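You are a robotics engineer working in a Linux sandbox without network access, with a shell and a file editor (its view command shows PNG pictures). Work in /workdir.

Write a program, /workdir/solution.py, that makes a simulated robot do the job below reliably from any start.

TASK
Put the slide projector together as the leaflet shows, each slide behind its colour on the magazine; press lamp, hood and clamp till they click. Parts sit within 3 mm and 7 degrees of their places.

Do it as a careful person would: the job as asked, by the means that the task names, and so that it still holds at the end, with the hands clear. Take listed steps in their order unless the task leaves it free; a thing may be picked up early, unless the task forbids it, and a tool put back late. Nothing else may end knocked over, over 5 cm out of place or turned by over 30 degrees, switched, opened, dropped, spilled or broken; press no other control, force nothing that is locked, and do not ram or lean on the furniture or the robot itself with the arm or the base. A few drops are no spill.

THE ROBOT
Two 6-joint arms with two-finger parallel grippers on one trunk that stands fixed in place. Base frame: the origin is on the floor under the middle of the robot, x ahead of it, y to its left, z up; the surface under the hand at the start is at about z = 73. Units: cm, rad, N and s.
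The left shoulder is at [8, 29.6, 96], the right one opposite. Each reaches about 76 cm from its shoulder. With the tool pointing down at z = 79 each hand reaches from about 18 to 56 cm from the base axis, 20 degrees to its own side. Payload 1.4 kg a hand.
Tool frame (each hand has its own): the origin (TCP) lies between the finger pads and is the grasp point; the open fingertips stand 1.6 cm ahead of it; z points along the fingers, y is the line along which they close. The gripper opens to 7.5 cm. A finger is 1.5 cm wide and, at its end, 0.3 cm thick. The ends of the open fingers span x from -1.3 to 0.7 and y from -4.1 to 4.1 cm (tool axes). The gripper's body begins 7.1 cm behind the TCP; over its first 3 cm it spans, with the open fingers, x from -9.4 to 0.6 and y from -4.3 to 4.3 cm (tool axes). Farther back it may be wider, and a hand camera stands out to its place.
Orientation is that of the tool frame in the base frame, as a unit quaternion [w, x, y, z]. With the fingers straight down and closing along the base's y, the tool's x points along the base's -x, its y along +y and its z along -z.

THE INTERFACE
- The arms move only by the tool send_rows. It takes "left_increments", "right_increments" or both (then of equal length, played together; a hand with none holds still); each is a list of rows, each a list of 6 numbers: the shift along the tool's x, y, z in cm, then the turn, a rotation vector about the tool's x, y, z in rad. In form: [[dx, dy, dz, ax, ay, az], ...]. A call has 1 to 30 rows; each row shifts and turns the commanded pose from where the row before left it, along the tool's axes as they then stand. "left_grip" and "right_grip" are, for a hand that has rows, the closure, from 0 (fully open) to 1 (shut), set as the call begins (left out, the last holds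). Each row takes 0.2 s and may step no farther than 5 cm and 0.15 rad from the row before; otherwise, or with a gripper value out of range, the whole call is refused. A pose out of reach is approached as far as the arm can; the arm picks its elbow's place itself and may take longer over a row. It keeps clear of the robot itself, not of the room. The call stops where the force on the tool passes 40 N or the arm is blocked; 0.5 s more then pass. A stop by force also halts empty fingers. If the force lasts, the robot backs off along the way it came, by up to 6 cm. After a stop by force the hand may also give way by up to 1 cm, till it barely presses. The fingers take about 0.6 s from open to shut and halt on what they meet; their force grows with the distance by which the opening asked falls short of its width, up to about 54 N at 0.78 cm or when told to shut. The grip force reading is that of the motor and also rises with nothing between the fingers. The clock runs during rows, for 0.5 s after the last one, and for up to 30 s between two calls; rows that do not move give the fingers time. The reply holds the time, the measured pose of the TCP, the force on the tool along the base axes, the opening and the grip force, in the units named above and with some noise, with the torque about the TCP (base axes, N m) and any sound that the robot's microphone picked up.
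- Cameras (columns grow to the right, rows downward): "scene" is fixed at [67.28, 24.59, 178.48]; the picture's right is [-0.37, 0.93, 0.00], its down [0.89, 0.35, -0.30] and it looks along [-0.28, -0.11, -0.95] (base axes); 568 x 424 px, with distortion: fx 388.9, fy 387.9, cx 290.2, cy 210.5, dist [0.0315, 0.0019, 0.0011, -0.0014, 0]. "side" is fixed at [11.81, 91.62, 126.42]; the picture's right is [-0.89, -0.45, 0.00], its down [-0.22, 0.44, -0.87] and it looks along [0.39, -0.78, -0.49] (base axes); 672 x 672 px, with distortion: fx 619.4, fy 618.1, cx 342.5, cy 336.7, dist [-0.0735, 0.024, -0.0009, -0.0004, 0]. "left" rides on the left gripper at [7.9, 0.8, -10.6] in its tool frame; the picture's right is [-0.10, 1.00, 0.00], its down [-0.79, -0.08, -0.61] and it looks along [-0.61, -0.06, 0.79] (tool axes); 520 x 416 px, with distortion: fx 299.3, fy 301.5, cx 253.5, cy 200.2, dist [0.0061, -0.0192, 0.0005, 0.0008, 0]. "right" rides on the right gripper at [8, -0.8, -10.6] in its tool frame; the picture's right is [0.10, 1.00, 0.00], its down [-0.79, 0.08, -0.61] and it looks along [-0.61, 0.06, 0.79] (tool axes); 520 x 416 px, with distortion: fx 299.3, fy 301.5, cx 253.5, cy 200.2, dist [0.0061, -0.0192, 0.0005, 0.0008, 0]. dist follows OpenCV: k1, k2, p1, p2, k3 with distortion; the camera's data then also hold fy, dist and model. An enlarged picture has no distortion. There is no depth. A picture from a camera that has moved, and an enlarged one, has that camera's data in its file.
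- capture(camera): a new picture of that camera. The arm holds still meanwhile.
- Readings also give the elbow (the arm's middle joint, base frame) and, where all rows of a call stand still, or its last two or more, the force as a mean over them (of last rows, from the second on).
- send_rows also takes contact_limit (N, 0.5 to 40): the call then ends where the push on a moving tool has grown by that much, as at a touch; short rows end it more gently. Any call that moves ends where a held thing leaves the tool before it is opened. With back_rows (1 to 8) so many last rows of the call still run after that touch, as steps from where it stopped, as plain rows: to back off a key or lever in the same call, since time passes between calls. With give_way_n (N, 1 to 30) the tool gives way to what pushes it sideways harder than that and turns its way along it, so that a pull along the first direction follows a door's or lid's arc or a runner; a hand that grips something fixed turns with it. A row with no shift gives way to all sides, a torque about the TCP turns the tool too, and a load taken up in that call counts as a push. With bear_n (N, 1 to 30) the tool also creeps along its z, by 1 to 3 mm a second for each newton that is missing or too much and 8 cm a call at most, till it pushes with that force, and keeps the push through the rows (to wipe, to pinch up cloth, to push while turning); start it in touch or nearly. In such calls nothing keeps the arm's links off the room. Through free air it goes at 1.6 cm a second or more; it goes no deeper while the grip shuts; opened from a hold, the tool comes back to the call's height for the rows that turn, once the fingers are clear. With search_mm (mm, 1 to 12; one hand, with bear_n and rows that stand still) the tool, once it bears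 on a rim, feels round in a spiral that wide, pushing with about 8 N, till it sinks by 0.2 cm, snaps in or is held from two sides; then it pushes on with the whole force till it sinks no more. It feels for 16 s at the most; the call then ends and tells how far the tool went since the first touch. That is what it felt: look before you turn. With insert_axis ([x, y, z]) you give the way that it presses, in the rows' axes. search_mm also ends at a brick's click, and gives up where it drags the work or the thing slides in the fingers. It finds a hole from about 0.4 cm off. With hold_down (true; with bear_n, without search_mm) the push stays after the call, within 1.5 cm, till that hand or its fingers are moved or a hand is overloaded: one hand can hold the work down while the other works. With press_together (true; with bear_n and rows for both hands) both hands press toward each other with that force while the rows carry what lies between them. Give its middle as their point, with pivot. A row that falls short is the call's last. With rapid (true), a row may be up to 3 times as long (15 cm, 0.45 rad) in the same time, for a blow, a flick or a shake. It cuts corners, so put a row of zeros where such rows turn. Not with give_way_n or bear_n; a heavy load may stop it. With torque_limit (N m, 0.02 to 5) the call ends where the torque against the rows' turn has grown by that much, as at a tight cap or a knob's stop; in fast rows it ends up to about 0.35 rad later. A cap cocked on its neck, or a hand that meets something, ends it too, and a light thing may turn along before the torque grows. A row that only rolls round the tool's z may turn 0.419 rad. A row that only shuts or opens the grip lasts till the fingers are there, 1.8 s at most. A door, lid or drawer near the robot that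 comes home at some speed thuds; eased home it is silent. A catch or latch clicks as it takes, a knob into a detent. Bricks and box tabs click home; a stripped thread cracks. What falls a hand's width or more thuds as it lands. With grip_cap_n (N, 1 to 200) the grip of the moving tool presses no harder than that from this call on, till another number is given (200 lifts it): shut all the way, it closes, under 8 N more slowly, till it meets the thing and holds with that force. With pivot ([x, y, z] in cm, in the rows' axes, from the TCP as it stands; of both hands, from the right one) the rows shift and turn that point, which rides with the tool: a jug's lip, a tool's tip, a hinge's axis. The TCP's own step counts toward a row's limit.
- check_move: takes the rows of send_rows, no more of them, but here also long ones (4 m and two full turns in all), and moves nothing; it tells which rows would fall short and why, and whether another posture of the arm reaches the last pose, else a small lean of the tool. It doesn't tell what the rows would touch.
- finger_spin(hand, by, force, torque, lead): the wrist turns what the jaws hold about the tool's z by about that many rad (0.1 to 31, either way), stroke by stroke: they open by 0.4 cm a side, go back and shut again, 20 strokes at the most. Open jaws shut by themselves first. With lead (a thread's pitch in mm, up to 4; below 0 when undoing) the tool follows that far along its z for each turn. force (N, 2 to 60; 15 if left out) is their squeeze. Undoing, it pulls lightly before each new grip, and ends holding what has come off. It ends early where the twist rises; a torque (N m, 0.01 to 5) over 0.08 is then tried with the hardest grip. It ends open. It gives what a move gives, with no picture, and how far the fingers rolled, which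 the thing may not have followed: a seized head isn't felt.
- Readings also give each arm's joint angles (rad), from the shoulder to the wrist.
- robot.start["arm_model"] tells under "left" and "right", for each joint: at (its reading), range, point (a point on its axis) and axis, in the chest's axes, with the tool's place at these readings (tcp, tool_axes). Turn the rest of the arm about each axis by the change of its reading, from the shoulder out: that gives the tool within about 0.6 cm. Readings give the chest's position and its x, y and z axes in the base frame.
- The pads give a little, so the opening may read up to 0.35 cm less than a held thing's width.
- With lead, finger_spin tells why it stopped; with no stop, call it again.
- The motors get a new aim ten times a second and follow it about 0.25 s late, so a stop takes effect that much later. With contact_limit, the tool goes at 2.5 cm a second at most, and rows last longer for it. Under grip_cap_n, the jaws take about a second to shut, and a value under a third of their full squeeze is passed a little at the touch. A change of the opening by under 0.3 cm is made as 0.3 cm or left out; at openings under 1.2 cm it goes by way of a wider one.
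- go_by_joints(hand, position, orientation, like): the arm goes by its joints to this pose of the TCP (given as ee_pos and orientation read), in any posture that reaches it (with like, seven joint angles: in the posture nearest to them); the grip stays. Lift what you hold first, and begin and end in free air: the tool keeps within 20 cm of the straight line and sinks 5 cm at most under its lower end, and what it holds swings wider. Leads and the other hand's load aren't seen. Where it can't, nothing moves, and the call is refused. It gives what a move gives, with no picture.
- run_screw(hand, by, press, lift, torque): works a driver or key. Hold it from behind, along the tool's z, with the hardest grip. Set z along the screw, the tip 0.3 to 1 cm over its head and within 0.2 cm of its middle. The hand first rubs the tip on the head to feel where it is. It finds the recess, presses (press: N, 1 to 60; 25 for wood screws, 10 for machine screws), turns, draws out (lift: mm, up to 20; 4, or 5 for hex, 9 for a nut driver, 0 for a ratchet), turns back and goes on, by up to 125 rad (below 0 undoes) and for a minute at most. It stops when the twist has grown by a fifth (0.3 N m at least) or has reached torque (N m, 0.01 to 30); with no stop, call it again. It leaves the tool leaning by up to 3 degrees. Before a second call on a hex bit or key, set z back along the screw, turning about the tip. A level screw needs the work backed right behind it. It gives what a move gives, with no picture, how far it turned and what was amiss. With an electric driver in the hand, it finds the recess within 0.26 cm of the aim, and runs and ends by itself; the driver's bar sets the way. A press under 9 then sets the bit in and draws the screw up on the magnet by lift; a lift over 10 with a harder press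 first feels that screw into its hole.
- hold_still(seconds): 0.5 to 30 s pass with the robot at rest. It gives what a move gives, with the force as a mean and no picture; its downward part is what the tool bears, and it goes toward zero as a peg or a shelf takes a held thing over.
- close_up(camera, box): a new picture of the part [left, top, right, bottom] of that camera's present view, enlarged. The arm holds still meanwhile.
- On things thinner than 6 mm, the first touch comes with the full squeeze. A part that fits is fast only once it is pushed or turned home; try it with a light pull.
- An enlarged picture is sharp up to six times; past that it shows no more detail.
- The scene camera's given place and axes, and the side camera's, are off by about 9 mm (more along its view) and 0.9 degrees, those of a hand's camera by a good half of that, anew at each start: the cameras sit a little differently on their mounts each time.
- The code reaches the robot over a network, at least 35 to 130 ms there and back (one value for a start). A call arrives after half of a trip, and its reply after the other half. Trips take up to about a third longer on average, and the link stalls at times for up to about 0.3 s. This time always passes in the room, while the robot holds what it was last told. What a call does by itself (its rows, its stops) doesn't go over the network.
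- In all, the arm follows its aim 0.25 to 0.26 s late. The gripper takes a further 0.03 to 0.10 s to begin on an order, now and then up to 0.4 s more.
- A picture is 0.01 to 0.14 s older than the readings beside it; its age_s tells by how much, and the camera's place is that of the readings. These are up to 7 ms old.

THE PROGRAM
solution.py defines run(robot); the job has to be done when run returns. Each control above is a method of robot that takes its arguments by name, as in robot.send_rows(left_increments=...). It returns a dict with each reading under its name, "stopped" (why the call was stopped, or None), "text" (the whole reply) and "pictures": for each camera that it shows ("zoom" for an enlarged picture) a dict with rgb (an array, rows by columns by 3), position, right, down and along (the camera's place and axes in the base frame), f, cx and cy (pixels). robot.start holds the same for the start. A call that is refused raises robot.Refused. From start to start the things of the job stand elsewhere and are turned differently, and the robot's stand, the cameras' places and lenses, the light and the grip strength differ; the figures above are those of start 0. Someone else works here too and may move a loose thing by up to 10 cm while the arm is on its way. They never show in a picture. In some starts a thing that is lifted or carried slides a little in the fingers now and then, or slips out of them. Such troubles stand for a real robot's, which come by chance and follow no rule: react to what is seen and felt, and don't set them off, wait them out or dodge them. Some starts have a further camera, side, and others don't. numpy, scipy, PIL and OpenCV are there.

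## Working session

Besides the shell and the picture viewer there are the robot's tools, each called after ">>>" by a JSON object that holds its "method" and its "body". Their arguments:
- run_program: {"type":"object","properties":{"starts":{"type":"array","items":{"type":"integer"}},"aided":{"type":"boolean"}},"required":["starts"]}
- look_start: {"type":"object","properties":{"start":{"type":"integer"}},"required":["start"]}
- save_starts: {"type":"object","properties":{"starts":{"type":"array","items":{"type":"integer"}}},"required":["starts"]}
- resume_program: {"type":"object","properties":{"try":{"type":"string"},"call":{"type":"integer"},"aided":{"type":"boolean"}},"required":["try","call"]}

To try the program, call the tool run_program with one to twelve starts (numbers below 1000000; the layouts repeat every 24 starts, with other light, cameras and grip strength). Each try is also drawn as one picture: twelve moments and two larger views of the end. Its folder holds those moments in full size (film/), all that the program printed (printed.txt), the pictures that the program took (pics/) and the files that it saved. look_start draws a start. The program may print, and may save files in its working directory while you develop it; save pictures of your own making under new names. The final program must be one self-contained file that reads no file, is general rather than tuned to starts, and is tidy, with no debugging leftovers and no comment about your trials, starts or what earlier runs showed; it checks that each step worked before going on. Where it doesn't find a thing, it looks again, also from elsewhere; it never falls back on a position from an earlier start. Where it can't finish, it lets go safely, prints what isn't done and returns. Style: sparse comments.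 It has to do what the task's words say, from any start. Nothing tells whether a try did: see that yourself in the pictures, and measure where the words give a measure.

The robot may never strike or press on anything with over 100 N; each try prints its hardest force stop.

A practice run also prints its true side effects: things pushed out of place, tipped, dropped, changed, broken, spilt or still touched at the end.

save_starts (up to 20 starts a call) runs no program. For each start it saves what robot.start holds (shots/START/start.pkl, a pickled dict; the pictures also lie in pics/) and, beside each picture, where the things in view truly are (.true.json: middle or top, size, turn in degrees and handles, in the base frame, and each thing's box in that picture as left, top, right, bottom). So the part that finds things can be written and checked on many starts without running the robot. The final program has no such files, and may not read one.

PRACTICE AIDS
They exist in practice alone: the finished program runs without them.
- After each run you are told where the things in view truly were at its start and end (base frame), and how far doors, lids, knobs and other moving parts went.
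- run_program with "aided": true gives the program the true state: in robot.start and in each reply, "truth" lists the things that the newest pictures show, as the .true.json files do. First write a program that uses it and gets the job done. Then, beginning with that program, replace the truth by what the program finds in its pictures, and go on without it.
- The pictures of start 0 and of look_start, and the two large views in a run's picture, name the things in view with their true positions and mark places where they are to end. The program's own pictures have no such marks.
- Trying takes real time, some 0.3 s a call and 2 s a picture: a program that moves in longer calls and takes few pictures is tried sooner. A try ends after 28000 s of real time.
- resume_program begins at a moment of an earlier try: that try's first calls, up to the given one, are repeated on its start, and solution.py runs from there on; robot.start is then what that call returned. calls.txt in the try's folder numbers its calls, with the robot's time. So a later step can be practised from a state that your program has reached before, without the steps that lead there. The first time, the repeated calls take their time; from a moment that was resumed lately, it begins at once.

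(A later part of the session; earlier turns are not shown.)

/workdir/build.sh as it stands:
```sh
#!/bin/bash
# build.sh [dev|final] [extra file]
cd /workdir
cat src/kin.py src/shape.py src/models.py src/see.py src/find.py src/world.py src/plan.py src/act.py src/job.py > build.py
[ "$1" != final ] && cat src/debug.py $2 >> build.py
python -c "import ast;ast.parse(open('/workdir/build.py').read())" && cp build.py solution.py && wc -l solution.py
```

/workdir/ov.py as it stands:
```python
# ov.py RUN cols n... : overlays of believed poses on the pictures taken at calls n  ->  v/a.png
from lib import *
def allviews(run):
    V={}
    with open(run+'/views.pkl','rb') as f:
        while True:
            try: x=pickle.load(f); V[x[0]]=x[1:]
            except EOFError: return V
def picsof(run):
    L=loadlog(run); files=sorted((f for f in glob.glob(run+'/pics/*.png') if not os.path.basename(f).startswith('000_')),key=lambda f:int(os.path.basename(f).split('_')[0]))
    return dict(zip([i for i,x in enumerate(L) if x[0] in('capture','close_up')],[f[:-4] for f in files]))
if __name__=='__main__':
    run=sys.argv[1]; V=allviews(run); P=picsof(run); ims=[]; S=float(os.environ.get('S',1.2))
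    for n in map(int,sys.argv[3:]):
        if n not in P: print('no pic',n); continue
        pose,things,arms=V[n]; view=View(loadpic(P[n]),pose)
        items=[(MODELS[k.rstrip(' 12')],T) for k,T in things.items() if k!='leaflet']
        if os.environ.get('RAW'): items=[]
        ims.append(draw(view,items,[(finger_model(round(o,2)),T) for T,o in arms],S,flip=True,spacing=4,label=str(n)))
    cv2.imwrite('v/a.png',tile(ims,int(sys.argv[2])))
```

```bash
cd /workdir && sed -n 1,330p src/plan.py
```

```text
DOWN = np.diag([-1.0, 1, -1])


def hand_points():
    """Points on the hand: place at zero opening, the side of the finger they move with, and the room they need."""
    out = []
    for z in [*np.arange(1.55, -3, -0.38), *np.arange(-3.5, -7, -0.9)]:
        back, thick = np.interp(-z, [-1.55, 5.3], [-0.6, -9.4]), np.interp(-z, [-1.55, 1.1, 5.3], [0.3, 0.8, 2.4])
        for x in np.linspace(0.7, back, int((0.7 - back) / (0.4 if z > -3 else 1.0)) + 2):
            room = 0.13 + 0.06 * max(-z, 0)
            out += [(x, s * y, z, s, room) for s in SIGNS for y in (max(-0.03 * z, 0), thick)]
    out += [(x, y, z, 0, 0.7) for x in np.linspace(-9.4, 0.7, 6) for y in np.linspace(-4.3, 4.3, 6) for z in (-7.1, -9)]
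    out += [(x - 4.4, y, z, 0, 0.9) for z, r in ((-11, 3.2), (-13.5, 3.2), (-16, 4), (-18.5, 4.2), (-21, 4.2), (-25, 4)) for x, y in circle(r, n=10)]
    out += [(x, 0, -12.4, 0, 1.2) for x in (0, 2, 4, 6)] + [(-9.3, y, -11, 0, 0.7) for y in (-1.6, 1.6)]
    out += [(8.7 + x, y, -12.1 + z, 0, 0.6) for x, z in circle(1.5, n=4) for y in (-1.8, 0, 1.8)]
    out = np.array(out)
    out = out[bunched(out[:, :3] + np.outer(out[:, 3], 9 * EY))]
    return out[:, :3], out[:, 3], out[:, 4]


HAND, FINGER_SIDE, ROOM = hand_points()
PAD = (FINGER_SIDE != 0) & (np.abs(HAND[:, 1]) < 0.06) & (HAND[:, 2] > -1.5)
HULL = HAND[ConvexHull(HAND).vertices]
TIPS = np.array([(x, y, 1.5) for x in (-0.3, 0.5) for y in (-0.1, 0.1)])
TIGHT, SWAY = 0.5 * ROOM - 0.05, 0.02 * np.maximum(-HAND[:, 2], 0)


def hand_at(opening):
    return HAND + np.outer(FINGER_SIDE * opening / 2, EY)


def clearance(T, points, room, scene, limit=0.3):
    """For each pose, the least distance from the table and from the things that its points keep beyond their room; exact up to limit."""
    T, fill = np.float32(T).reshape(-1, 4, 4), np.minimum(np.arange(-(-len(points) // BUNCH) * BUNCH), len(points) - 1).reshape(-1, BUNCH)
    points, room = np.float32(points)[fill], np.broadcast_to(np.float32(room), len(points))[fill]
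    middle = (points.min(1) + points.max(1)) / 2
    size = (np.linalg.norm(points - middle[:, None], axis=2) + room).max(1) + limit
    centres, least = middle @ T[:, :3, :3].transpose(0, 2, 1) + T[:, None, :3, 3], np.full(len(T), limit, np.float32)
    i, j = np.nonzero(centres[..., 2] < TOP + size)
    np.minimum.at(least, i, ((points[j] @ T[i, 2, :3, None])[..., 0] + T[i, 2, 3:] - TOP - room[j]).min(1))
    i, j = np.nonzero((centres[..., 2] < TOP + 14 + size) & (least > -1)[:, None])
    low, high = (centres[i, j] - size[j, None]).T.copy(), (centres[i, j] + size[j, None]).T.copy()
    for model, pose in scene:
        corners = apply(pose, model.corners)
        k = np.flatnonzero(np.all([(high[n] > corners[:, n].min()) & (low[n] < corners[:, n].max()) for n in range(3)], 0))
        if len(k):
            gaps = model.distance(apply(inv(pose), centres[i[k], j[k]]))
            k = k[(gaps < size[j[k]] + 0.1) & (least[i[k]] > -0.1)]
            local = np.float32(inv(pose)) @ T[i[k]]
            P = points[j[k]] @ local[:, :3, :3].transpose(0, 2, 1) + local[:, None, :3, 3]
            np.minimum.at(least, i[k], (model.distance(P) - room[j[k]]).min(1))
    return least


def raised(T, way):
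    out = T.copy()
    out[..., :3, 3] += way
    return out


def leaning(yaw, tilt=0.0):
    """Fingers pointing down, then leant toward a heading, with the camera behind them."""
    return rot(EZ, yaw) @ rot(EY, -tilt) @ DOWN


def heading(arm, point):
    x, y = (point - arm.kin.base)[:2]
    return np.arctan2(y, x)


def reach_to(arm, point):
    return np.linalg.norm((point - arm.kin.base)[..., :2], axis=-1)


def on_tips(point, yaws, tilts, rolls):
    """Tool poses whose shut fingertips rest on a point."""
    turns = [leaning(yaw, tilt) @ rot(EZ, roll) for yaw, tilt, roll in product(yaws, np.radians(tilts), np.radians(rolls))]
    return np.array([frame(R, point - R @ np.average(TIPS, 0, np.exp(-TIPS @ R[2] / 0.1))) for R in turns])


def way_out(T):
    """The direction in which open fingers leave a part: between straight up and straight back."""
    y, z = T[..., :3, 1], T[..., :3, 2]
    return unit(EZ - y * y[..., 2:] - z)


class Grasps:
    """The ways of holding one kind of part: tool poses in the part's frame, with width and cost."""

    def __init__(self, poses, widths, costs):
        self.poses, self.widths, self.costs = map(np.array, (poses, widths, costs))

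    @classmethod
    def around(cls, model, families):
        """Each family is a closing axis, a width, points on the part, spots on the pads that meet them, and a cost."""
        poses, widths, costs = [], [], []
        for axis, width, anchors, spots, cost in families:
            first = np.cross(axis, EZ if abs(axis[2]) < 0.5 else EX)
            zs = [rot(axis, a) @ first for a in np.radians(np.arange(0, 360, 7.5))]
            R = np.array([np.column_stack([np.cross(s * axis, z), s * axis, z]) for z in zs for s in SIGNS])
            for x, z, least, dearer in spots:
                T = np.array([frame(r, anchor - r @ [x, 0, z]) for anchor in anchors for r in R])
                gaps = model.distance(hand_at(width + 0.3) @ T[:, :3, :3].transpose(0, 2, 1) + T[:, None, :3, 3])
                touch = np.minimum(*[(gaps[:, PAD & (FINGER_SIDE == s)] < 0.28).sum(1) for s in SIGNS])
                good = ((gaps - np.where(FINGER_SIDE, 0.05, ROOM)).min(1) > 0) & (touch >= least)
                lever = np.linalg.norm(np.cross(T[:, :3, 3] + z * T[:, :3, 2] - model.centre, axis)[:, :2], axis=1)
                poses.append(T[good])
                widths.append(np.full(good.sum(), width))
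                costs.append((cost + dearer + 2.0 / np.maximum(touch, 1) + 0.04 * lever)[good])
        return cls(*map(np.concatenate, (poses, widths, costs)))


FULL, TIP, CORNERS = [(-0.2, 0.75, 5, 0)], [(0.05, 1.1, 3, 0.4)], [(0.55, 1.4, 1, 0.6), (-0.45, 1.4, 1, 0.6)]


def plate_grasps(thickness, inset, edge_cost):
    ring = [(0, y, z) for y in (-inset, 0, inset) for z in (-inset, 0, inset) if y or z]
    along, spots = (-1.6, -0.8, 0, 0.8, 1.6), FULL + TIP + CORNERS
    return [(EX, thickness, ring, FULL, 0), (EY, 5.0, [(0, 0, v) for v in along], spots, edge_cost), (EZ, 5.0, [(0, v, 0) for v in along], spots, edge_cost)]


def spins(axis, count):
    return [turn(axis, 2 * np.pi * k / count) for k in range(count)]


FAMILIES = {
    'lamp': [(EY, 2.2, [(0, 0, z) for z in (2.6, 3.2, 3.8, 4.5)], FULL + TIP, 0), (EZ, 6.0, [(0, 0, 3.0)], FULL + TIP, 1.0)],
    'mirror': plate_grasps(0.6, 1.6, 0.6), 'filter': plate_grasps(0.4, 1.6, 0.6), 'condenser': plate_grasps(0.78, 2.0, 0),
    **{c: plate_grasps(0.3, 1.65, 1.5) for c in LABELS},
    'hood': [(EY, 2.9, [(x, 0, z) for x in (-4.1, -3, -1.8, -0.5, 1, 2.2) for z in (7.7, 8.05)], FULL + TIP, 0)],
    'lens': [(EY, 3.82, [(x, 0, 0) for x in (-1.6, -1, -0.5, 0, 0.4)], FULL + TIP, 0), (EY, 4.36, [(2.7, 0, 0)], FULL + TIP, 0.7),
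             (EY, 4.3, [(3.3, 0, 0), (-3.2, 0, 0)], FULL + TIP, 1.5)],
    'clamp': [(EY, 5.38, [(x, 0, z) for x in (-0.6, 0, 0.6) for z in (0.9, 1.6, 2.3, 3.1)], FULL, 0),
              *[(EY, 0.7, [(x, s * 2.34, z) for x in (-0.6, 0.6) for z in (0.9, 1.7)], FULL + TIP, 1) for s in SIGNS],
              (EZ, 0.64, [(x, y, 3.45) for x in (-0.6, 0.6) for y in (-1, 0, 1)], FULL + TIP, 1),
              (EZ, 3.77, [(x, s * 2.34, 1.885) for x in (-0.5, 0.5) for s in SIGNS], FULL, 1),
              (EX, 2.46, [(0, y, 3.2) for y in (-2.2, 0, 2.2)], FULL + TIP, 0.5)],
    'magazine': [(EY, 5.67, [(x, 0, 1.7) for x in (-4, -2, 0, 2, 4)], FULL, 0), (EX, 0.32, [(-5.5, y, 1.8) for y in (-0.6, 0.6)], FULL, 1.5),
                 *[(EY, 0.9, [(x, s * 2.38, 1.6) for x in (-2.25, -0.75, 0.75, 2.25)], FULL, 0.7) for s in SIGNS]],
    'projector': [(EX, 0.8, [(GATE_X, AXIS_Y + y, 8.7) for y in (-2.4, -1.2, 0, 1.2, 2.4)], FULL, 0),
                  (EY, 6.4, [(GATE_X, AXIS_Y, 6.2)], FULL, 1.5), (EY, 6.4, [(GATE_X, AXIS_Y, 8.2)], FULL, 2.0)]}
SQUARE = [a @ b for a in spins(EX, 4) for b in spins(EZ, 2)]
ALIKE = {'lamp': spins(EZ, 36), 'lens': spins(EX, 36), 'mirror': spins(EX, 4), 'filter': SQUARE, 'condenser': SQUARE, 'clamp': spins(EZ, 2),
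         'hood': [np.eye(4)], 'magazine': [np.eye(4)], **{c: [a @ b for a in spins(EX, 2) for b in spins(EZ, 2)] for c in LABELS}}
ROUND = {'lamp': EZ, 'lens': EX}
STANDS = {'lamp': [turn(EY, np.pi / 2)], 'lens': [np.eye(4)], 'hood': [np.eye(4)], 'magazine': [np.eye(4)],
          'condenser': [*spins(EX, 4), *spins(EY, 4)[1::2]], 'clamp': spins(EY, 4), **{c: spins(EY, 4)[1::2] for c in ('mirror', 'filter', *LABELS)}}
HOLDERS = [(tray, (x, HOLDER_Y, BOARD + 2.5), half, 1.9) for tray, slots in (('optics tray', OPTICS_HOLDERS), ('slide tray', SLIDE_HOLDERS)) for x, half in slots]
HOLDERS += [('projector', (x, AXIS_Y, AXIS_Z), half, 2.5) for x, half in SLOTS.values()]
PICK_GAP, DROP_GAP, BACK_OFF, REGRASP = 0.45, 0.28, 5.0, 2.5


@lru_cache(None)
def grasps_of(kind):
    return Grasps.around(MODELS[kind], FAMILIES[kind])


def ease(arm, T, lift):
    """The cost of working at tool poses: infinite out of reach, least upright and well within it."""
    q, spare, free = arm.solve(T)
    cost = np.full(len(T), np.inf)
    k = np.flatnonzero((spare > 0.5) & (free > 0.06))
    for way in (lift * EZ, BACK_OFF * way_out(T[k])) if len(k) else ():
        _, more_spare, more_free = arm.solve(raised(T[k], way))
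        spare[k], free[k] = np.minimum(spare[k], more_spare + 0.3), np.minimum(free[k], more_free + 0.02)
    tips = T[:, :2, 3:] + T[:, :2, :3] @ np.array([arm.kin.wrist, (10, 0, -12), (0, 0, 1.5)]).T - arm.kin.base[:2, None]
    k = (spare > 0.5) & (free > 0.06) & (tips[:, 0, 0] > 8) & (np.linalg.norm(tips, axis=1) > [15, 13, 16]).all(1)
    cost[k] = (np.maximum(1.2 - spare / 3, 0) ** 2 + np.maximum(1 - free / 0.25, 0) ** 2 + 2.0 * (1 + T[:, 2, 2]) ** 2 + 0.5 * (1 + T[:, 2, 2]))[k]
    return cost


class Station:
    """Like poses of a part at one place, with the cost of each grasp there, by arm, in the best of them."""

    def __init__(self, kind, poses, gaps=PICK_GAP, extra=0.0, holder=None, stops=(1.0,), skews=0.0):
        self.model, self.poses, self.holder, self.stops = MODELS[kind], np.array(poses), holder, stops
        self.gaps, self.extra, self.skews = [np.broadcast_to(x, len(poses)) for x in (gaps, extra, skews)]

    def estimate(self, arms, grasps):
        """Costs by arm, pose and grasp, with nothing in the way but the table."""
        T = (self.poses[:, None] @ grasps.poses).reshape(-1, 4, 4)
        cost, k = np.full((len(arms), len(T)), np.inf), np.flatnonzero(T[:, 2, 2] < -0.3)
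        k = k[(T[k, 2, :3] @ HULL.T).min(1) + T[k, 2, 3] > TOP - 0.15]
        cost[:, k] = [ease(arm, T[k], max(self.stops[0] + 1, 3)) for arm in arms] if len(k) else 0
        return cost.reshape(len(arms), len(self.poses), -1) + self.extra[:, None]

    def rate(self, arms, scene, grasps, itself=(), room=ROOM):
        T = (self.poses[:, None] @ grasps.poses).reshape(-1, 4, 4)
        opening = np.minimum(grasps.widths + 2 * self.gaps[:, None], 7.5).ravel()
        cost = self.estimate(arms, grasps).reshape(len(arms), -1)
        for width in np.unique(opening):
            k, least = np.flatnonzero((opening == width) & np.isfinite(cost).any(0)), NEAR
            for back, up in ((0, 0.2), (1.2, 0), (2.8, 0), (BACK_OFF, 0), (0, 2.5)):
                least = np.minimum(least, clearance(raised(T[k], back * way_out(T[k]) + up * EZ), hand_at(width), room, [*scene, *itself * (up < 1)]))
                cost[:, k[least <= 0]] = np.inf
                k, least = k[least > 0], least[least > 0]
            cost[:, k] += 0.8 * np.maximum(1 - np.minimum(least, clearance(raised(T[k], 0.2 * EZ), hand_at(width), room + SWAY, scene)) / 0.3, 0)
        cost = cost.reshape(len(arms), len(self.poses), -1)
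        self.grasps, self.cost, self.best = grasps, cost.min(1), cost.argmin(1)
        return self

    def tool(self, a, g):
        k = self.best[a, g]
        return self.poses[k] @ self.grasps.poses[g], min(self.grasps.widths[g] + 2 * self.gaps[k], 7.5)


def lying(thing):
    """The pose of a thing; a round one is spun so that its y axis is level."""
    T, axis = thing.pose, ROUND.get(thing.kind)
    level = np.cross(EZ, T[:3, :3] @ axis) if axis is not None else np.zeros(3)
    return T @ frame(Rot.align_vectors([axis, unit(level) @ T[:3, :3]], [axis, EY])[0].as_matrix()) if np.linalg.norm(level) > 0.3 else T


def twists(kind):
    return [turn(ROUND[kind], a) for a in np.radians([0, 25, -25, 180, 155, 205])] if kind in ROUND else [np.eye(4)]


def swung(thing, angle):
    """The poses of a thing turned on the spot: about its middle and, if it is round, about either end."""
    ends = [s * 0.7 * thing.model.radius * thing.pose[:3, :3] @ ROUND[thing.kind] for s in SIGNS if thing.kind in ROUND]
    return [shift(P) @ turn(EZ, angle) @ shift(-P) @ lying(thing) @ S for P in thing.centre + [np.zeros(3), *ends] for S in twists(thing.kind)]


def start_station(thing, rough):
    """Where a part is taken; if rough, also with the fingers barely open, or askew so that they turn it as they close."""
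    poses = [lying(thing) @ S for S in (ALIKE[thing.kind] if thing.kind in ROUND else [np.eye(4)])]
    slopes = [2.5 * T[2, 1] ** 2 * (thing.kind in ROUND) for T in poses]
    ways = [(T, room, slope + extra, 0) for T, slope in zip(poses, slopes) for room, extra in [(PICK_GAP, 0), (0.24, 1)][:1 + rough]]
    if rough and thing.parent is None:
        ways += [(T, 0.5 + 3 * a, 1.5 + 4 * a * a, s * a) for a in np.radians([12, 24, 36, 48]) for s in SIGNS for T in swung(thing, s * a)]
    poses, gaps, extra, skews = zip(*ways)
    return Station(thing.kind, poses, gaps, extra, skews=skews)


def resting(model, R, P):
    return frame(R, P - [*(R @ model.centre)[:2], (model.points @ R[2]).min()])


def inside(world, P):
    """How far a point lies within the table's edge."""
    return cv2.pointPolygonTest(np.float32(world.outline[:, :2]), (float(P[0]), float(P[1])), True)


def free_spots(world, thing, scene):
    """Level places, well inside the table or a tray, that are far from everything and handy for one arm or for both."""
    size = np.sort(thing.model.high.max(0) - thing.model.centre)[1]
    ring = np.column_stack([circle(size + 0.3, n=8), np.zeros(8)])
    spots = [(x, y, level) for x in np.arange(27, 70, 2.0) for y in np.arange(-58, 74, 2.0) for level in [world.level([x, y, TOP])]
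             if inside(world, (x, y)) > size + 3 and (world.level(ring + [x, y, TOP]) == level).all()]
    T, room = np.array([shift(p) for p in spots]), np.zeros(len(spots))
    for radius in [0.4 * size, *(size + np.arange(0, 8))]:
        points = np.array([(x, y, z + 0.25 * max(radius - size, 0)) for x, y in circle(radius, n=int(4 * radius) + 4) for z in (0.7, 2.5)])
        free = clearance(T, points, 0.55, scene) > 0
        T, room = (T[free], room[free]) if radius <= size + 0.1 else (T, room + free * (room >= radius - size - 1.1))
    spots, chosen = T[:, :3, 3], []
    reaches = [reach_to(arm, spots) for arm in world.arms]
    for reach, count in zip([*reaches, np.maximum(*reaches)], (8, 16, 19)):
        for P in spots[np.argsort(np.maximum(reach - 50, 0) ** 2 / 25 + np.maximum(34 - reach, 0) + 0.08 * np.linalg.norm(spots - thing.centre, axis=1) - room)]:
            if len(chosen) < count and all(np.linalg.norm(P - Q) > 5 for Q in chosen):
                chosen.append(P)
    return chosen


def rests(world, thing, scene):
    """Stations at which a part can be put down to be taken anew."""
    kind, model, skin, out = thing.kind, thing.model, thing.model.skin(0.8), []
    for P in free_spots(world, thing, scene):
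        poses = np.array([resting(model, (heading @ S)[:3, :3], P) for S in STANDS[kind] for heading in spins(EZ, 18)])
        room = clearance(raised(poses, 1.0 * EZ), skin, 0.8, scene)
        far = 0.015 * np.linalg.norm(P - thing.centre) + 1.0 * (P[2] > TOP + BOARD + 1)
        for T in poses[room > 0]:
            if (world.level(apply(T, 0.3 * model.centre + 0.7 * model.corners)) == P[2]).all():
                out.append(Station(kind, [T @ S for S in twists(kind)], extra=far))
    for name, place, half, stop in HOLDERS:
        if name in world.things and kind in PLATES and 0.06 < half - model.high[0, 0] < 0.2:
            T = world[name].pose @ shift(place)
            if clearance(raised(T, 1.0 * EZ), skin, 0.5, world.scene([thing, world[name]]))[0] > 0:
                out += [Station(kind, [T @ S], DROP_GAP, 0.5 + (name == 'projector'), world[name], (stop,)) for S in SQUARE]
    return out


class Move:
    """One pick and place: the arm, the grasp, the two stations and the cost of all that is still to do."""

    def __init__(self, a, g, first, second, cost):
        self.a, self.g, self.first, self.second, self.cost = a, g, first, second, cost


class Stroke(Move):
    """A move in which the fingertips, bearing down with some force or none, lead a part along a way."""

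    def __init__(self, a, first, end, cost, way, force):
        super().__init__(a, 0, first, end, cost)
        self.way, self.force = way, force


def cheapest(cost):
    return np.unravel_index(cost.argmin(), cost.shape)


def shortlist(grasps, stations, ends):
    """For each turn of the tool, the grasps that best suit a way of resting together with another one or with an end."""
    ways = {tuple(s.poses[0][2, :3].round(1)): s for s in stations}.values()
    T = [s.poses[:, None] @ grasps.poses for s in ways]
    low = [(P[..., 2, :3] @ HULL.T).min(-1) + P[..., 2, 3] - (s.model.points @ s.poses[0][2, :3]).min() - s.poses[0][2, 3] for s, P in zip(ways, T)]
    stands = [np.where((h > -0.05) & (P[..., 2, 2] < -0.3), 3 * np.maximum(0.3 - h, 0), np.inf).min(0) for h, P in zip(low, T)]
    turns = np.unique(np.column_stack([grasps.poses[:, :3, 1:3].reshape(-1, 6), grasps.widths]).round(2) + 0.0, axis=0, return_inverse=True)[1].ravel()
    wanted = []
    for first, second in product(stands, [*stands, *ends]):
        cost = first + second + grasps.costs
        order = np.argsort(cost)[:np.isfinite(cost).sum()]
        wanted.append(order[np.unique(turns[order], return_index=True)[1]])
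    return np.unique(np.concatenate(wanted))


def connect(world, thing, start, goal, scene, room=ROOM):
    """The first move of the cheapest way between two rated stations, with up to three rests in between."""
    arms, grasps = world.arms, start.grasps
    taking, leaving = start.cost + grasps.costs, goal.cost + grasps.costs
    a, g = cheapest(taking + goal.cost)
    direct = Move(a, g, start, goal, taking[a, g] + goal.cost[a, g])
    if direct.cost <= taking.min() + leaving.min() + REGRASP:
        return direct
    stations = rests(world, thing, scene)
    if not stations:
        return direct
    wanted = shortlist(grasps, stations, [*start.cost, *goal.cost])
    some = Grasps(grasps.poses[wanted], grasps.widths[wanted], grasps.costs[wanted])
```

```bash
cd /workdir && sed -n 330,530p src/plan.py
```

```text
    some = Grasps(grasps.poses[wanted], grasps.widths[wanted], grasps.costs[wanted])
    cost, rated = np.float32([s.estimate(arms, some).min(1) for s in stations]), set()
    while True:
        holding, waiting = [leaving[:, wanted]], []
        for _ in range(3):
            waiting.append((cost + holding[-1]).min((1, 2)) + REGRASP)
            holding.append((cost + waiting[-1][:, None, None]).min(0) + some.costs)
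        level, a, g = cheapest(total := np.array(holding[1:]) + start.cost[:, wanted])
        if total.min() >= direct.cost - 0.2:
            return direct
        path = [(cost[:, a, g] + waiting[level]).argmin()]
        for n in range(level, 0, -1):
            path.append((cost[(slice(None), *cheapest(cost[path[-1]] + holding[n]))] + waiting[n - 1]).argmin())
        if rated.issuperset(path):
            return Move(a, wanted[g], start, stations[path[0]].rate(arms, scene, grasps, (), room), total.min())
        for k in set(path) - rated:
            cost[k] = stations[k].rate(arms, scene, some, (), room).cost
            rated.add(k)


def perches(thing, scene):
    """Spots near the corners of a part's top that fingertips can bear on."""
    steps, eye = np.arange(-thing.model.radius, thing.model.radius, 0.15), thing.centre + 500 * EZ
    rays = unit(lift(np.array(list(product(steps, steps))), -500))
    depth, which = [x.reshape(len(steps), -1) for x in cast(eye, rays, [(thing.model, thing.pose), *scene])[:2]]
    margin = 0.15 * cv2.distanceTransform(np.uint8((which == 0) & (np.hypot(*np.gradient(depth, 0.15)) < 0.3)), cv2.DIST_L2, 3).ravel()
    tops, spots = (eye + rays * depth.reshape(-1, 1))[margin > min(0.7 * margin.max(), 0.9)], [thing.centre]
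    for _ in range(min(len(tops), 4)):
        spots.append(tops[np.linalg.norm((tops[:, None] - spots)[..., :2], axis=2).min(1).argmax()])
    return spots[1:]


def trailing(thing, spot, way, swings, curves=False):
    """How a spot on a part and the part itself move, centimetre by centimetre, when the spot is led along."""
    spots, poses = [spot], [thing.pose]
    for _ in range(10):
        lever = (spots[-1] - apply(poses[-1], thing.model.centre)) * [1, 1, 0]
        angle = swings * np.cross(lever, way)[2] / (lever @ lever + 0.4 * thing.model.radius ** 2)
        poses.append(shift(spots[-1] + way) @ turn(EZ, angle) @ shift(-spots[-1]) @ poses[-1])
        spots.append(spots[-1] + way)
        way = rot(EZ, angle * curves) @ way
    return np.array(spots) - spot, np.array(poses)


def strokes(thing, arm, scene):
    """Ways to move a part without taking it: tool poses, opening, downward force, and the paths of the tool and of the part."""
    model, R, ways = thing.model, thing.pose[:3, :3], lift(circle(1, n=18), 0)
    halves, bottom = model.high.max(0) - model.centre, apply(thing.pose, model.points)[:, 2].min()
    yaws, tilts, rolls = heading(arm, thing.centre) + np.radians(np.arange(-45, 46, 15)), range(0, 76, 5), range(-90, 91, 30)
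    if thing.kind in ROUND and abs((axis := R @ ROUND[thing.kind])[2]) < 0.5:
        # What can roll is drawn lengthwise with the fingers astride it, or rolled by them.
        top, radius = thing.centre + 0.7 * halves.min() * EZ, halves.min()
        for yaw, along in product(yaws, (-0.7, 0, 0.7)):
            if abs(square := axis @ (ahead := rot(EZ, yaw) @ EX)) > 0.75:
                P = top + along * halves.max() * axis
                yield on_tips(P, [yaw], tilts, [0]), 1.3 * radius / abs(square), 3.5, [trailing(thing, P, way, 0) for way in ways]
            elif not along:
                way = unit((square * axis - ahead) * [1, 1, 0])
                yield on_tips(top - 0.8 * radius * way, [yaw], tilts, [0]), 0.0, 2.5, [trailing(thing, top, way, 0)]
        return
    # Drawn by its top, a part tips unless it reaches well ahead of the fingers.
    for P in perches(thing, scene):
        ahead = (P + ways * 0.9 * (P[2] - bottom) - thing.centre) * [1, 1, 0] @ R
        yield on_tips(P, yaws[2:5], tilts, rolls), 0.0, 5.5, [trailing(thing, P, way, 0.3) for way in ways[(np.abs(ahead) < halves).all(1)]]
    level = np.argsort(np.abs(R[2]))[:2]
    for (i, j), s, t in product((level, level[::-1]), SIGNS, SIGNS):
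        P, way = thing.centre + s * halves[i] * R[:, i] + t * (halves[j] - 1.2) * R[:, j], unit(-s * R[:, i] * [1, 1, 0])
        P[2] -= max(thing.centre[2] - bottom - 2.8, 0)
        if P[2] - bottom > 1 and model.distance(apply(inv(thing.pose), P[None]))[0] < 0.2:
            offsets, poses = trailing(thing, P, way, 1, True)
            yield on_tips(P - 1.5 * way, yaws[1:6], tilts, rolls), 0.0, 0.0, [(np.vstack([0 * way, offsets[1:n] + 1.3 * way]), poses[:n]) for n in (5, 7, 9, 11)]


def hardship(world, thing, scene):
    """How hard a part is to take: by its distance, by the posture, and by how far askew the fingers would be."""
    angles, grasps = np.radians(np.arange(-60, 61, 12)), grasps_of(thing.kind)
    poses = [shift(thing.centre) @ turn(EZ, a) @ shift(-thing.centre) @ lying(thing) for a in angles]
    there = Station(thing.kind, poses, extra=1.5 * (angles != 0) + 7 * np.abs(angles)).rate(world.arms, scene, grasps)
    return min((there.cost + grasps.costs).min(), 12) + max(min(reach_to(arm, thing.centre) for arm in world.arms) - 50, 0) / 5


def plan_stroke(world, thing):
    """How to push or draw a part to where it is easier to take, if there is a way."""
    scene, skin, choices = world.scene([thing]), apply(thing.pose, thing.model.skin(0.8)), []
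    skin = apply(inv(thing.pose), np.maximum(skin, [-np.inf, -np.inf, np.quantile(world.level(skin), 0.9) + 0.5]))
    for a, arm in enumerate(world.arms):
        for T, opening, force, paths in strokes(thing, arm, scene):
            hand, cost = hand_at(opening), ease(arm, T, 1.5)
            cost[clearance(raised(T, bool(force) * EZ), hand, 0.35 + 4 * SWAY, [(thing.model, thing.pose)]) <= 0] = np.inf
            T, cost = T[np.isfinite(cost)], cost[np.isfinite(cost)]
            for offsets, poses in paths if len(T) else ():
                room, tools = clearance(poses, skin, 0, scene), np.array([raised(T, way) for way in offsets])
                free = np.array([r > room[0] - 0.1 and inside(world, P[:3, 3]) > thing.model.radius + 2 for r, P in zip(room, poses)])
                free &= [reach_to(arm, thing.centre + way) <= max(reach_to(arm, thing.centre), 55) for way in offsets]
                clear = np.minimum(clearance(tools, hand, TIGHT, scene), np.minimum(*arm.solve(tools.reshape(-1, 4, 4))[1:]) - 0.03) > 0
                lengths = np.cumprod(free[:, None] & clear.reshape(len(poses), -1), 0).sum(0) - 1
                slant = 0 if force else np.linalg.norm(T[:, :3, 2] - unit(offsets[-1]), axis=1)
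                if (n := lengths[k := np.argmax(lengths - 0.5 * cost - 1.5 * slant)]) > 1:
                    start, end = Station(thing.kind, [thing.pose], 0), Thing(thing.name, poses[n])
                    start.grasps, start.best = Grasps([inv(thing.pose) @ T[k]], [opening], [0]), np.zeros((2, 1), int)
                    choices.append(Stroke(a, start, end, 0.1 * cost[k] + 0.015 * force * (T[k, 2, 3] - TOP), offsets[:n + 1], force))
    choices = sorted(choices, key=lambda stroke: stroke.cost + reach_to(world.arms[stroke.a], stroke.second.centre) / 12 + bool(stroke.force))[:50]
    for stroke in choices:
        stroke.cost += hardship(world, stroke.second, scene)
    best = min(choices, key=lambda stroke: stroke.cost, default=None)
    return best if best and best.cost < hardship(world, thing, scene) else None


def plan_pick(world, thing, goal, bias, shoves=0):
    """How to take a part on its way to a goal, or to shift it first; bias gives extra costs by arm and grasp."""
    arms, scene, grasps = world.arms, world.scene([thing]), grasps_of(thing.kind)
    goal.rate(arms, scene, grasps)
    for rough in (False, True):
        start = start_station(thing, rough).rate(arms, scene, grasps, [(thing.model, thing.pose)])
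        start.cost += bias
        move = connect(world, thing, start, goal, scene)
        if move.cost < 11:
            break
    a, g = (move.a, move.g) if np.isfinite(move.cost) else cheapest(start.cost)
    awkward = start.cost[a, g] + 3 * abs(start.skews[start.best[a, g]]) > (3 + 0.4 * shoves ** 2 if np.isfinite(move.cost) else 1)
    return (awkward and thing.parent is None and np.isfinite(goal.cost.min()) and plan_stroke(world, thing)) or move


def in_hand(world, thing, more=None):
    """A station that allows only the present hold, which comes first among its grasps."""
    arm, start = thing.parent, Station(thing.kind, [thing.pose])
    parts = [Grasps([inv(thing.local)], [arm.width], [0]), *([more] if more else [])]
    start.grasps = Grasps(*[np.concatenate([getattr(g, k) for g in parts]) for k in ('poses', 'widths', 'costs')])
    start.cost = np.full((2, len(start.grasps.poses)), np.inf)
    start.cost[world.arms.index(arm), 0] = 0
    return start


def plan_rest(world, thing):
    """The easiest place to put a held part down."""
    a, start, scene = world.arms.index(thing.parent), in_hand(world, thing), world.scene([thing])
    moves = [Move(a, 0, start, s, s.rate(world.arms, scene, start.grasps, (), TIGHT - 0.1).cost[a, 0]) for s in rests(world, thing, scene)]
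    return min(moves, key=lambda move: move.cost, default=Move(a, 0, start, start, np.inf))


def plan_place(world, thing, goal, firm):
    """Where to take a part as it now lies in the hand; straight to the goal only if the hold is firm."""
    start, scene = in_hand(world, thing, grasps_of(thing.kind)), world.scene([thing])
    goal.rate(world.arms, scene, start.grasps, (), TIGHT).cost[:, 0] += 0 if firm else np.inf
    move = connect(world, thing, start, goal, scene, TIGHT)
    return move if np.isfinite(move.cost) else plan_rest(world, thing)


# Where the hands work on the projector: the line along which they close, their points, and their most lean.
WORK = {'filter': (EX, [(-11, AXIS_Y, 9), (-0.6, AXIS_Y, 9)], 40), 'hood': (EY, [(HOOD_X, AXIS_Y, 12), (HOOD_X, AXIS_Y, 17)], 24),
        'clamp': (EY, [(CRADLE_X, AXIS_Y, 8), (CRADLE_X, AXIS_Y, 10)], 40), 'magazine': (EY, [(*WELL, 6)], 32),
        'red': (EX, [(-3.5, WELL[1], 9), (5.5, WELL[1], 9)], 40)}


def pulls(world, done):
    """Free ways along the table for the projector, in the order of how well they bring it within reach."""
    projector = world['projector']
    steps = np.array([(-x, y, 0) for x in np.arange(0, 22.0) for y in np.arange(-10, 11, 2.0)])
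    along = lambda ways: raised(np.tile(projector.pose, (len(ways), 1, 1)), ways)
    cost = 0.05 * np.linalg.norm(steps, axis=1) + 0.7 * steps.any(1)
    for name in set(WORK) - set(done):
        axis, points, most = WORK[name]
        turns = [rot(axis, a) @ rot(EZ, np.pi * (k + axis[0] / 2)) @ DOWN for a in np.radians(np.arange(-most, most + 1, 8)) for k in (0, 1)]
        T = along(steps)[:, None, None] @ np.array([[frame(R, P) for P in points] for R in turns])
        strains = np.array([ease(arm, T.reshape(-1, 4, 4), 3).reshape(T.shape[:3]).max(2).min(1) for arm in world.arms])
        strains[np.argmax([np.linalg.norm(arm.kin.base - world.things.get(name, projector).centre) for arm in world.arms])] += 1.2
        cost += np.minimum(strains.min(0), 4)
    corners, scene = rectangle(-13.2, 13.2, -8.5, 8.5), world.scene([projector, *world.riders(projector)])
    rim = np.vstack([lift(np.linspace(a, b, 36), z) for a, b in zip(corners, np.roll(corners, 1, 0)) for z in (1.6, 3.4)])
    rooms = np.array([clearance(along(s * steps), rim, 0, [(model, raised(T, EZ)) for model, T in scene], 1.5) for s in np.linspace(0, 1, 20)])
    overhang = np.array([-min(inside(world, P + step) for P in apply(projector.pose, lift(corners, 0))) for step in steps])
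    for k in np.argsort(cost + steps.any(1) * (0.8 * (1.5 - rooms[5:].min(0)) + 0.3 * np.maximum(overhang + 0.5, 0))):
        if not steps[k].any() or (rooms[:, k].min() > min(rooms[0, k], 0.55) - 0.12 and rooms[5:, k].min() > 0.05 and overhang[k] < 3):
            yield steps[k]


def plan_pull(world, done, helps=lambda: True):
    """The best way for the projector of those that pass a test with it there; none if it is best left alone."""
    projector, tried = world['projector'], []
    for step in pulls(world, done):
        if len(tried) < 20 and all(np.linalg.norm(step - other) > 1.9 for other in tried):
            home, projector.local = projector.local, raised(projector.local, step)
            good, projector.local = helps(), home
            if good:
                return step if step.any() else None
            tried.append(step)


def plan_haul(world, step, bias):
    """How to hold the projector for a pull, away from the edge that the fingers could creep off."""
    projector, grasps = world['projector'], grasps_of('projector')
    start = Station('projector', [projector.pose]).rate(world.arms, world.scene([projector]), grasps, [(projector.model, projector.pose)])
    end = Station('projector', [raised(projector.pose, step)]).rate(world.arms, world.scene([projector, *world.riders(projector)]), grasps)
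    ahead = (grasps.poses[:, 1, 3] + 0.75 * grasps.poses[:, 1, 2] - AXIS_Y) * (projector.pose[:3, 1] @ unit(step))
    cost = start.cost + end.cost + grasps.costs + bias + 0.15 * np.maximum(ahead + 0.5, 0) ** 2
    return Move(*cheapest(cost), start, end, cost.min())
```

```bash
cd /workdir && export OMP_NUM_THREADS=1 OPENBLAS_NUM_THREADS=1 && cat t31.py && cat ed.py && cat resume.py | head -80 && python t31.py clamp 030 2>&1 | tail -50 | cut -c1-220
```

```text
# tip offsets in the pressed part's frame: at the last view, and (by readings) in the calls after
from ov import *
import glob,re
from dev import loadlog
np.set_printoptions(precision=2,suppress=True,linewidth=220)
for r in sorted(sum((glob.glob(f'runs/{n}*') for n in sys.argv[2:]),[])):
    if not os.path.exists(r+'/views.pkl'): continue
    V=allviews(r); L=loadlog(r); on=0
    for l in open(r+'/trace.txt'):
        if l.startswith(' == '): part=l.split()[1]
        if l.startswith('  press'): on=1
        if on and (m:=re.match(r'\s+@(\d+) (.)',l)):
            on+=1
            if on==3 and re.search(sys.argv[1],part):
                n,a=int(m[1]),int(m[2]=='r'); side=('left','right')[a]; _,th,arms=V[n]; T=arms[a][0]
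                rd=lambda k: frame(Rot.from_quat(np.roll(L[k][2][side+'_orientation'],-1)).as_matrix(),L[k][2][side+'_ee_pos'])
                tip=np.average(TIPS,0,np.exp(-TIPS@T[2,:3]/0.1)); c=apply(th[part],SEATS[part].catch)
                off=lambda k: apply(T@inv(rd(n-1))@rd(k),tip)-c
                print(r[5:],part,'tilt %.0f yz %.2f'%(np.degrees(np.arccos(-T[2,2])),T[2,1]),off(n-1),*[off(k) for k in range(n+1,n+6)])
            if on==3: on=0
def sub(path, old, new, count=1):
    s=open(path).read()
    assert old in s, (path, old[:60])
    open(path,'w').write(s.replace(old,new) if count==0 else s.replace(old,new,count))
def cut(path, a, b, new):
    s=open(path).read(); i=s.index(a); j=s.index(b,i) if b else len(s)
    open(path,'w').write(s[:i]+new+s[j:])
# python resume.py RUN n [bodyfile]: builds a dev solution that goes on from call n of RUN with the beliefs of that moment; the body defines go(self)
import sys, os, pickle, base64, zlib, subprocess, numpy as np
def dump(job):
    W = job.world; key = {W.overhead: 'overhead', **{a: a.side for a in W.arms}, **{a.camera: a.side + ' cam' for a in W.arms}, **{t: t.name for t in W.things.values()}}
    return dict(cov=W.filter.cov, blocks={key[o]: k for o, k in W.filter.blocks.items() if o in key}, overhead=W.overhead.local, outline=W.outline, looks=W.looks,
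                arms=[dict(error=a.error, aim=a.aim, rests=a.rests, width=a.width, read=a.read, opening=a.opening, cam=a.camera.local) for a in W.arms],
                things=[(t.name, t.local, key.get(t.parent), t.seen) for t in W.things.values()], done=job.done, clicked=job.clicked, pulls=job.pulls)
LOAD = '''
def load_state(job, S):
    W = job.world; W.filter.cov, W.overhead.local, W.outline, W.looks = S['cov'], S['overhead'], S['outline'], S['looks']
    for a, d in zip(W.arms, S['arms']):
        a.error, a.aim, a.rests, a.width, a.opening, a.camera.local = d['error'], d['aim'], d['rests'], d['width'], d['opening'], d['cam']; a.set(d['read'])
    W.things = {n: Thing(n, T) for n, T, _, _ in S['things']}
    key = {'overhead': W.overhead, **{a.side: a for a in W.arms}, **{a.side + ' cam': a.camera for a in W.arms}, **W.things}
    for n, _, p, s in S['things']: W[n].parent, W[n].seen = key.get(p), s
    W.filter.blocks = {key[n]: k for n, k in S['blocks'].items()}
    job.done, job.clicked, job.pulls = S['done'], S['clicked'], S['pulls']
    return job
'''
def state(run, n):
    f = f'/workdir/runs/{run}/state{n}.pkl'
    if not os.path.exists(f):
        from replay import replay
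        from dev import loadlog
        ns, job = replay(f'/workdir/runs/{run}', n); S = dump(job); S['start'] = loadlog(f'/workdir/runs/{run}')[0][2]
        for c, p in S['start']['pictures'].items(): p['rgb'] = np.zeros(job.robot.start['pictures'][c]['rgb'].shape, np.uint8)
        pickle.dump(S, open(f, 'wb'))
    return pickle.load(open(f, 'rb'))
def job_at(run, n, ns):
    S = state(run, n); exec(LOAD, ns)
    return ns['load_state'](ns['Job'](type('R', (), {'start': S['start']})), S)
if __name__ == '__main__':
    run, n = sys.argv[1], int(sys.argv[2]); S = state(run, n)
    body = open(sys.argv[3]).read() if len(sys.argv) > 3 else 'def go(self):\n    self.fit_part(next(n for n in SEATS if n not in self.done))\n'
    open('x.py', 'w').write(f'''
import base64, zlib
S = pickle.loads(zlib.decompress(base64.b64decode({base64.b64encode(zlib.compress(pickle.dumps(S)))!r})))
{LOAD}
{body}
_init = Job.__init__
def init(self, robot):
    robot.start = S['start']; robot.last = {{'clock': 0}}; _init(self, robot); load_state(self, S)
Job.__init__, Job.assemble = init, go
''')
    subprocess.run(['./build.sh', 'dev', 'x.py'])
030_start100 clamp tilt 8 yz -0.13 [0.11 0.21 0.84] [ 0.08 -0.06  0.48] [0.13 0.15 0.25] [0.01 0.23 0.16] [0.01 0.33 0.04] [-0.12  0.17 -0.09]
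030_start101 clamp tilt 15 yz -0.25 [0.14 0.18 0.68] [ 0.12 -0.05  0.39] [0.15 0.05 0.1 ] [ 0.1   0.16 -0.07] [ 0.05  0.23 -0.27] [-0.03  0.22 -0.39]
030_start102 clamp tilt 1 yz -0.01 [0.03 0.16 0.73] [-0.01  0.08  0.57] [0.01 0.07 0.24] [-0.2   0.23  0.16] [-0.27  0.24  0.05] [-0.29  0.27 -0.11]
030_start103 clamp tilt 16 yz -0.26 [ 0.24 -0.1   0.84] [ 0.15 -0.03  0.83] [ 0.01  0.04 -0.04] [ 0.08  0.14 -0.19] [ 0.05  0.27 -0.34] [-0.12  0.26 -0.55]
030_start109 clamp tilt 15 yz 0.25 [-0.02 -0.05  0.63] [ 0.02 -0.1   0.71] [-0.19 -0.19 -0.05] [-0.27 -0.22 -0.17] [-0.37 -0.24 -0.28] [-0.46 -0.15 -0.48]
030_start110 clamp tilt 23 yz 0.38 [0.19 0.02 0.98] [0.09 0.05 0.66] [ 0.24 -0.03  0.11] [ 0.41 -0.03 -0.14] [ 0.45 -0.09 -0.3 ] [ 0.34 -0.03 -0.47]
030_start110 clamp tilt 19 yz 0.32 [-1.22  0.17  0.26] [-0.2   0.26  0.36] [0.05 0.3  0.17] [ 0.01  0.3  -0.07] [-0.06  0.24 -0.24] [-0.25  0.2  -0.54]
030_start114 clamp tilt 7 yz -0.12 [-0.02 -0.05  0.53] [ 0.03 -0.12  0.64] [0.1  0.01 0.1 ] [ 0.02  0.03 -0.03] [-0.01  0.01 -0.1 ] [-0.05  0.18 -0.27]
030_start115 clamp tilt 7 yz -0.12 [-0.09  0.05  0.56] [0.03 0.04 0.49] [-0.04  0.14  0.05] [-0.05  0.11 -0.04] [-0.1   0.16 -0.18] [-0.26  0.12 -0.42]
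030_start117 clamp tilt 0 yz -0.01 [-0.04 -0.04  0.65] [-0.   -0.06  0.5 ] [ 0.01 -0.08  0.07] [-0.09 -0.01 -0.13] [-0.15 -0.04 -0.28] [-0.17  0.02 -0.37]
030_start118 clamp tilt 8 yz 0.13 [-0.03  0.26  0.64] [ 0.19 -0.06  0.74] [ 0.2  -0.11  0.14] [ 0.22 -0.22 -0.01] [ 0.12 -0.21 -0.22] [ 0.2  -0.02  0.18]
```

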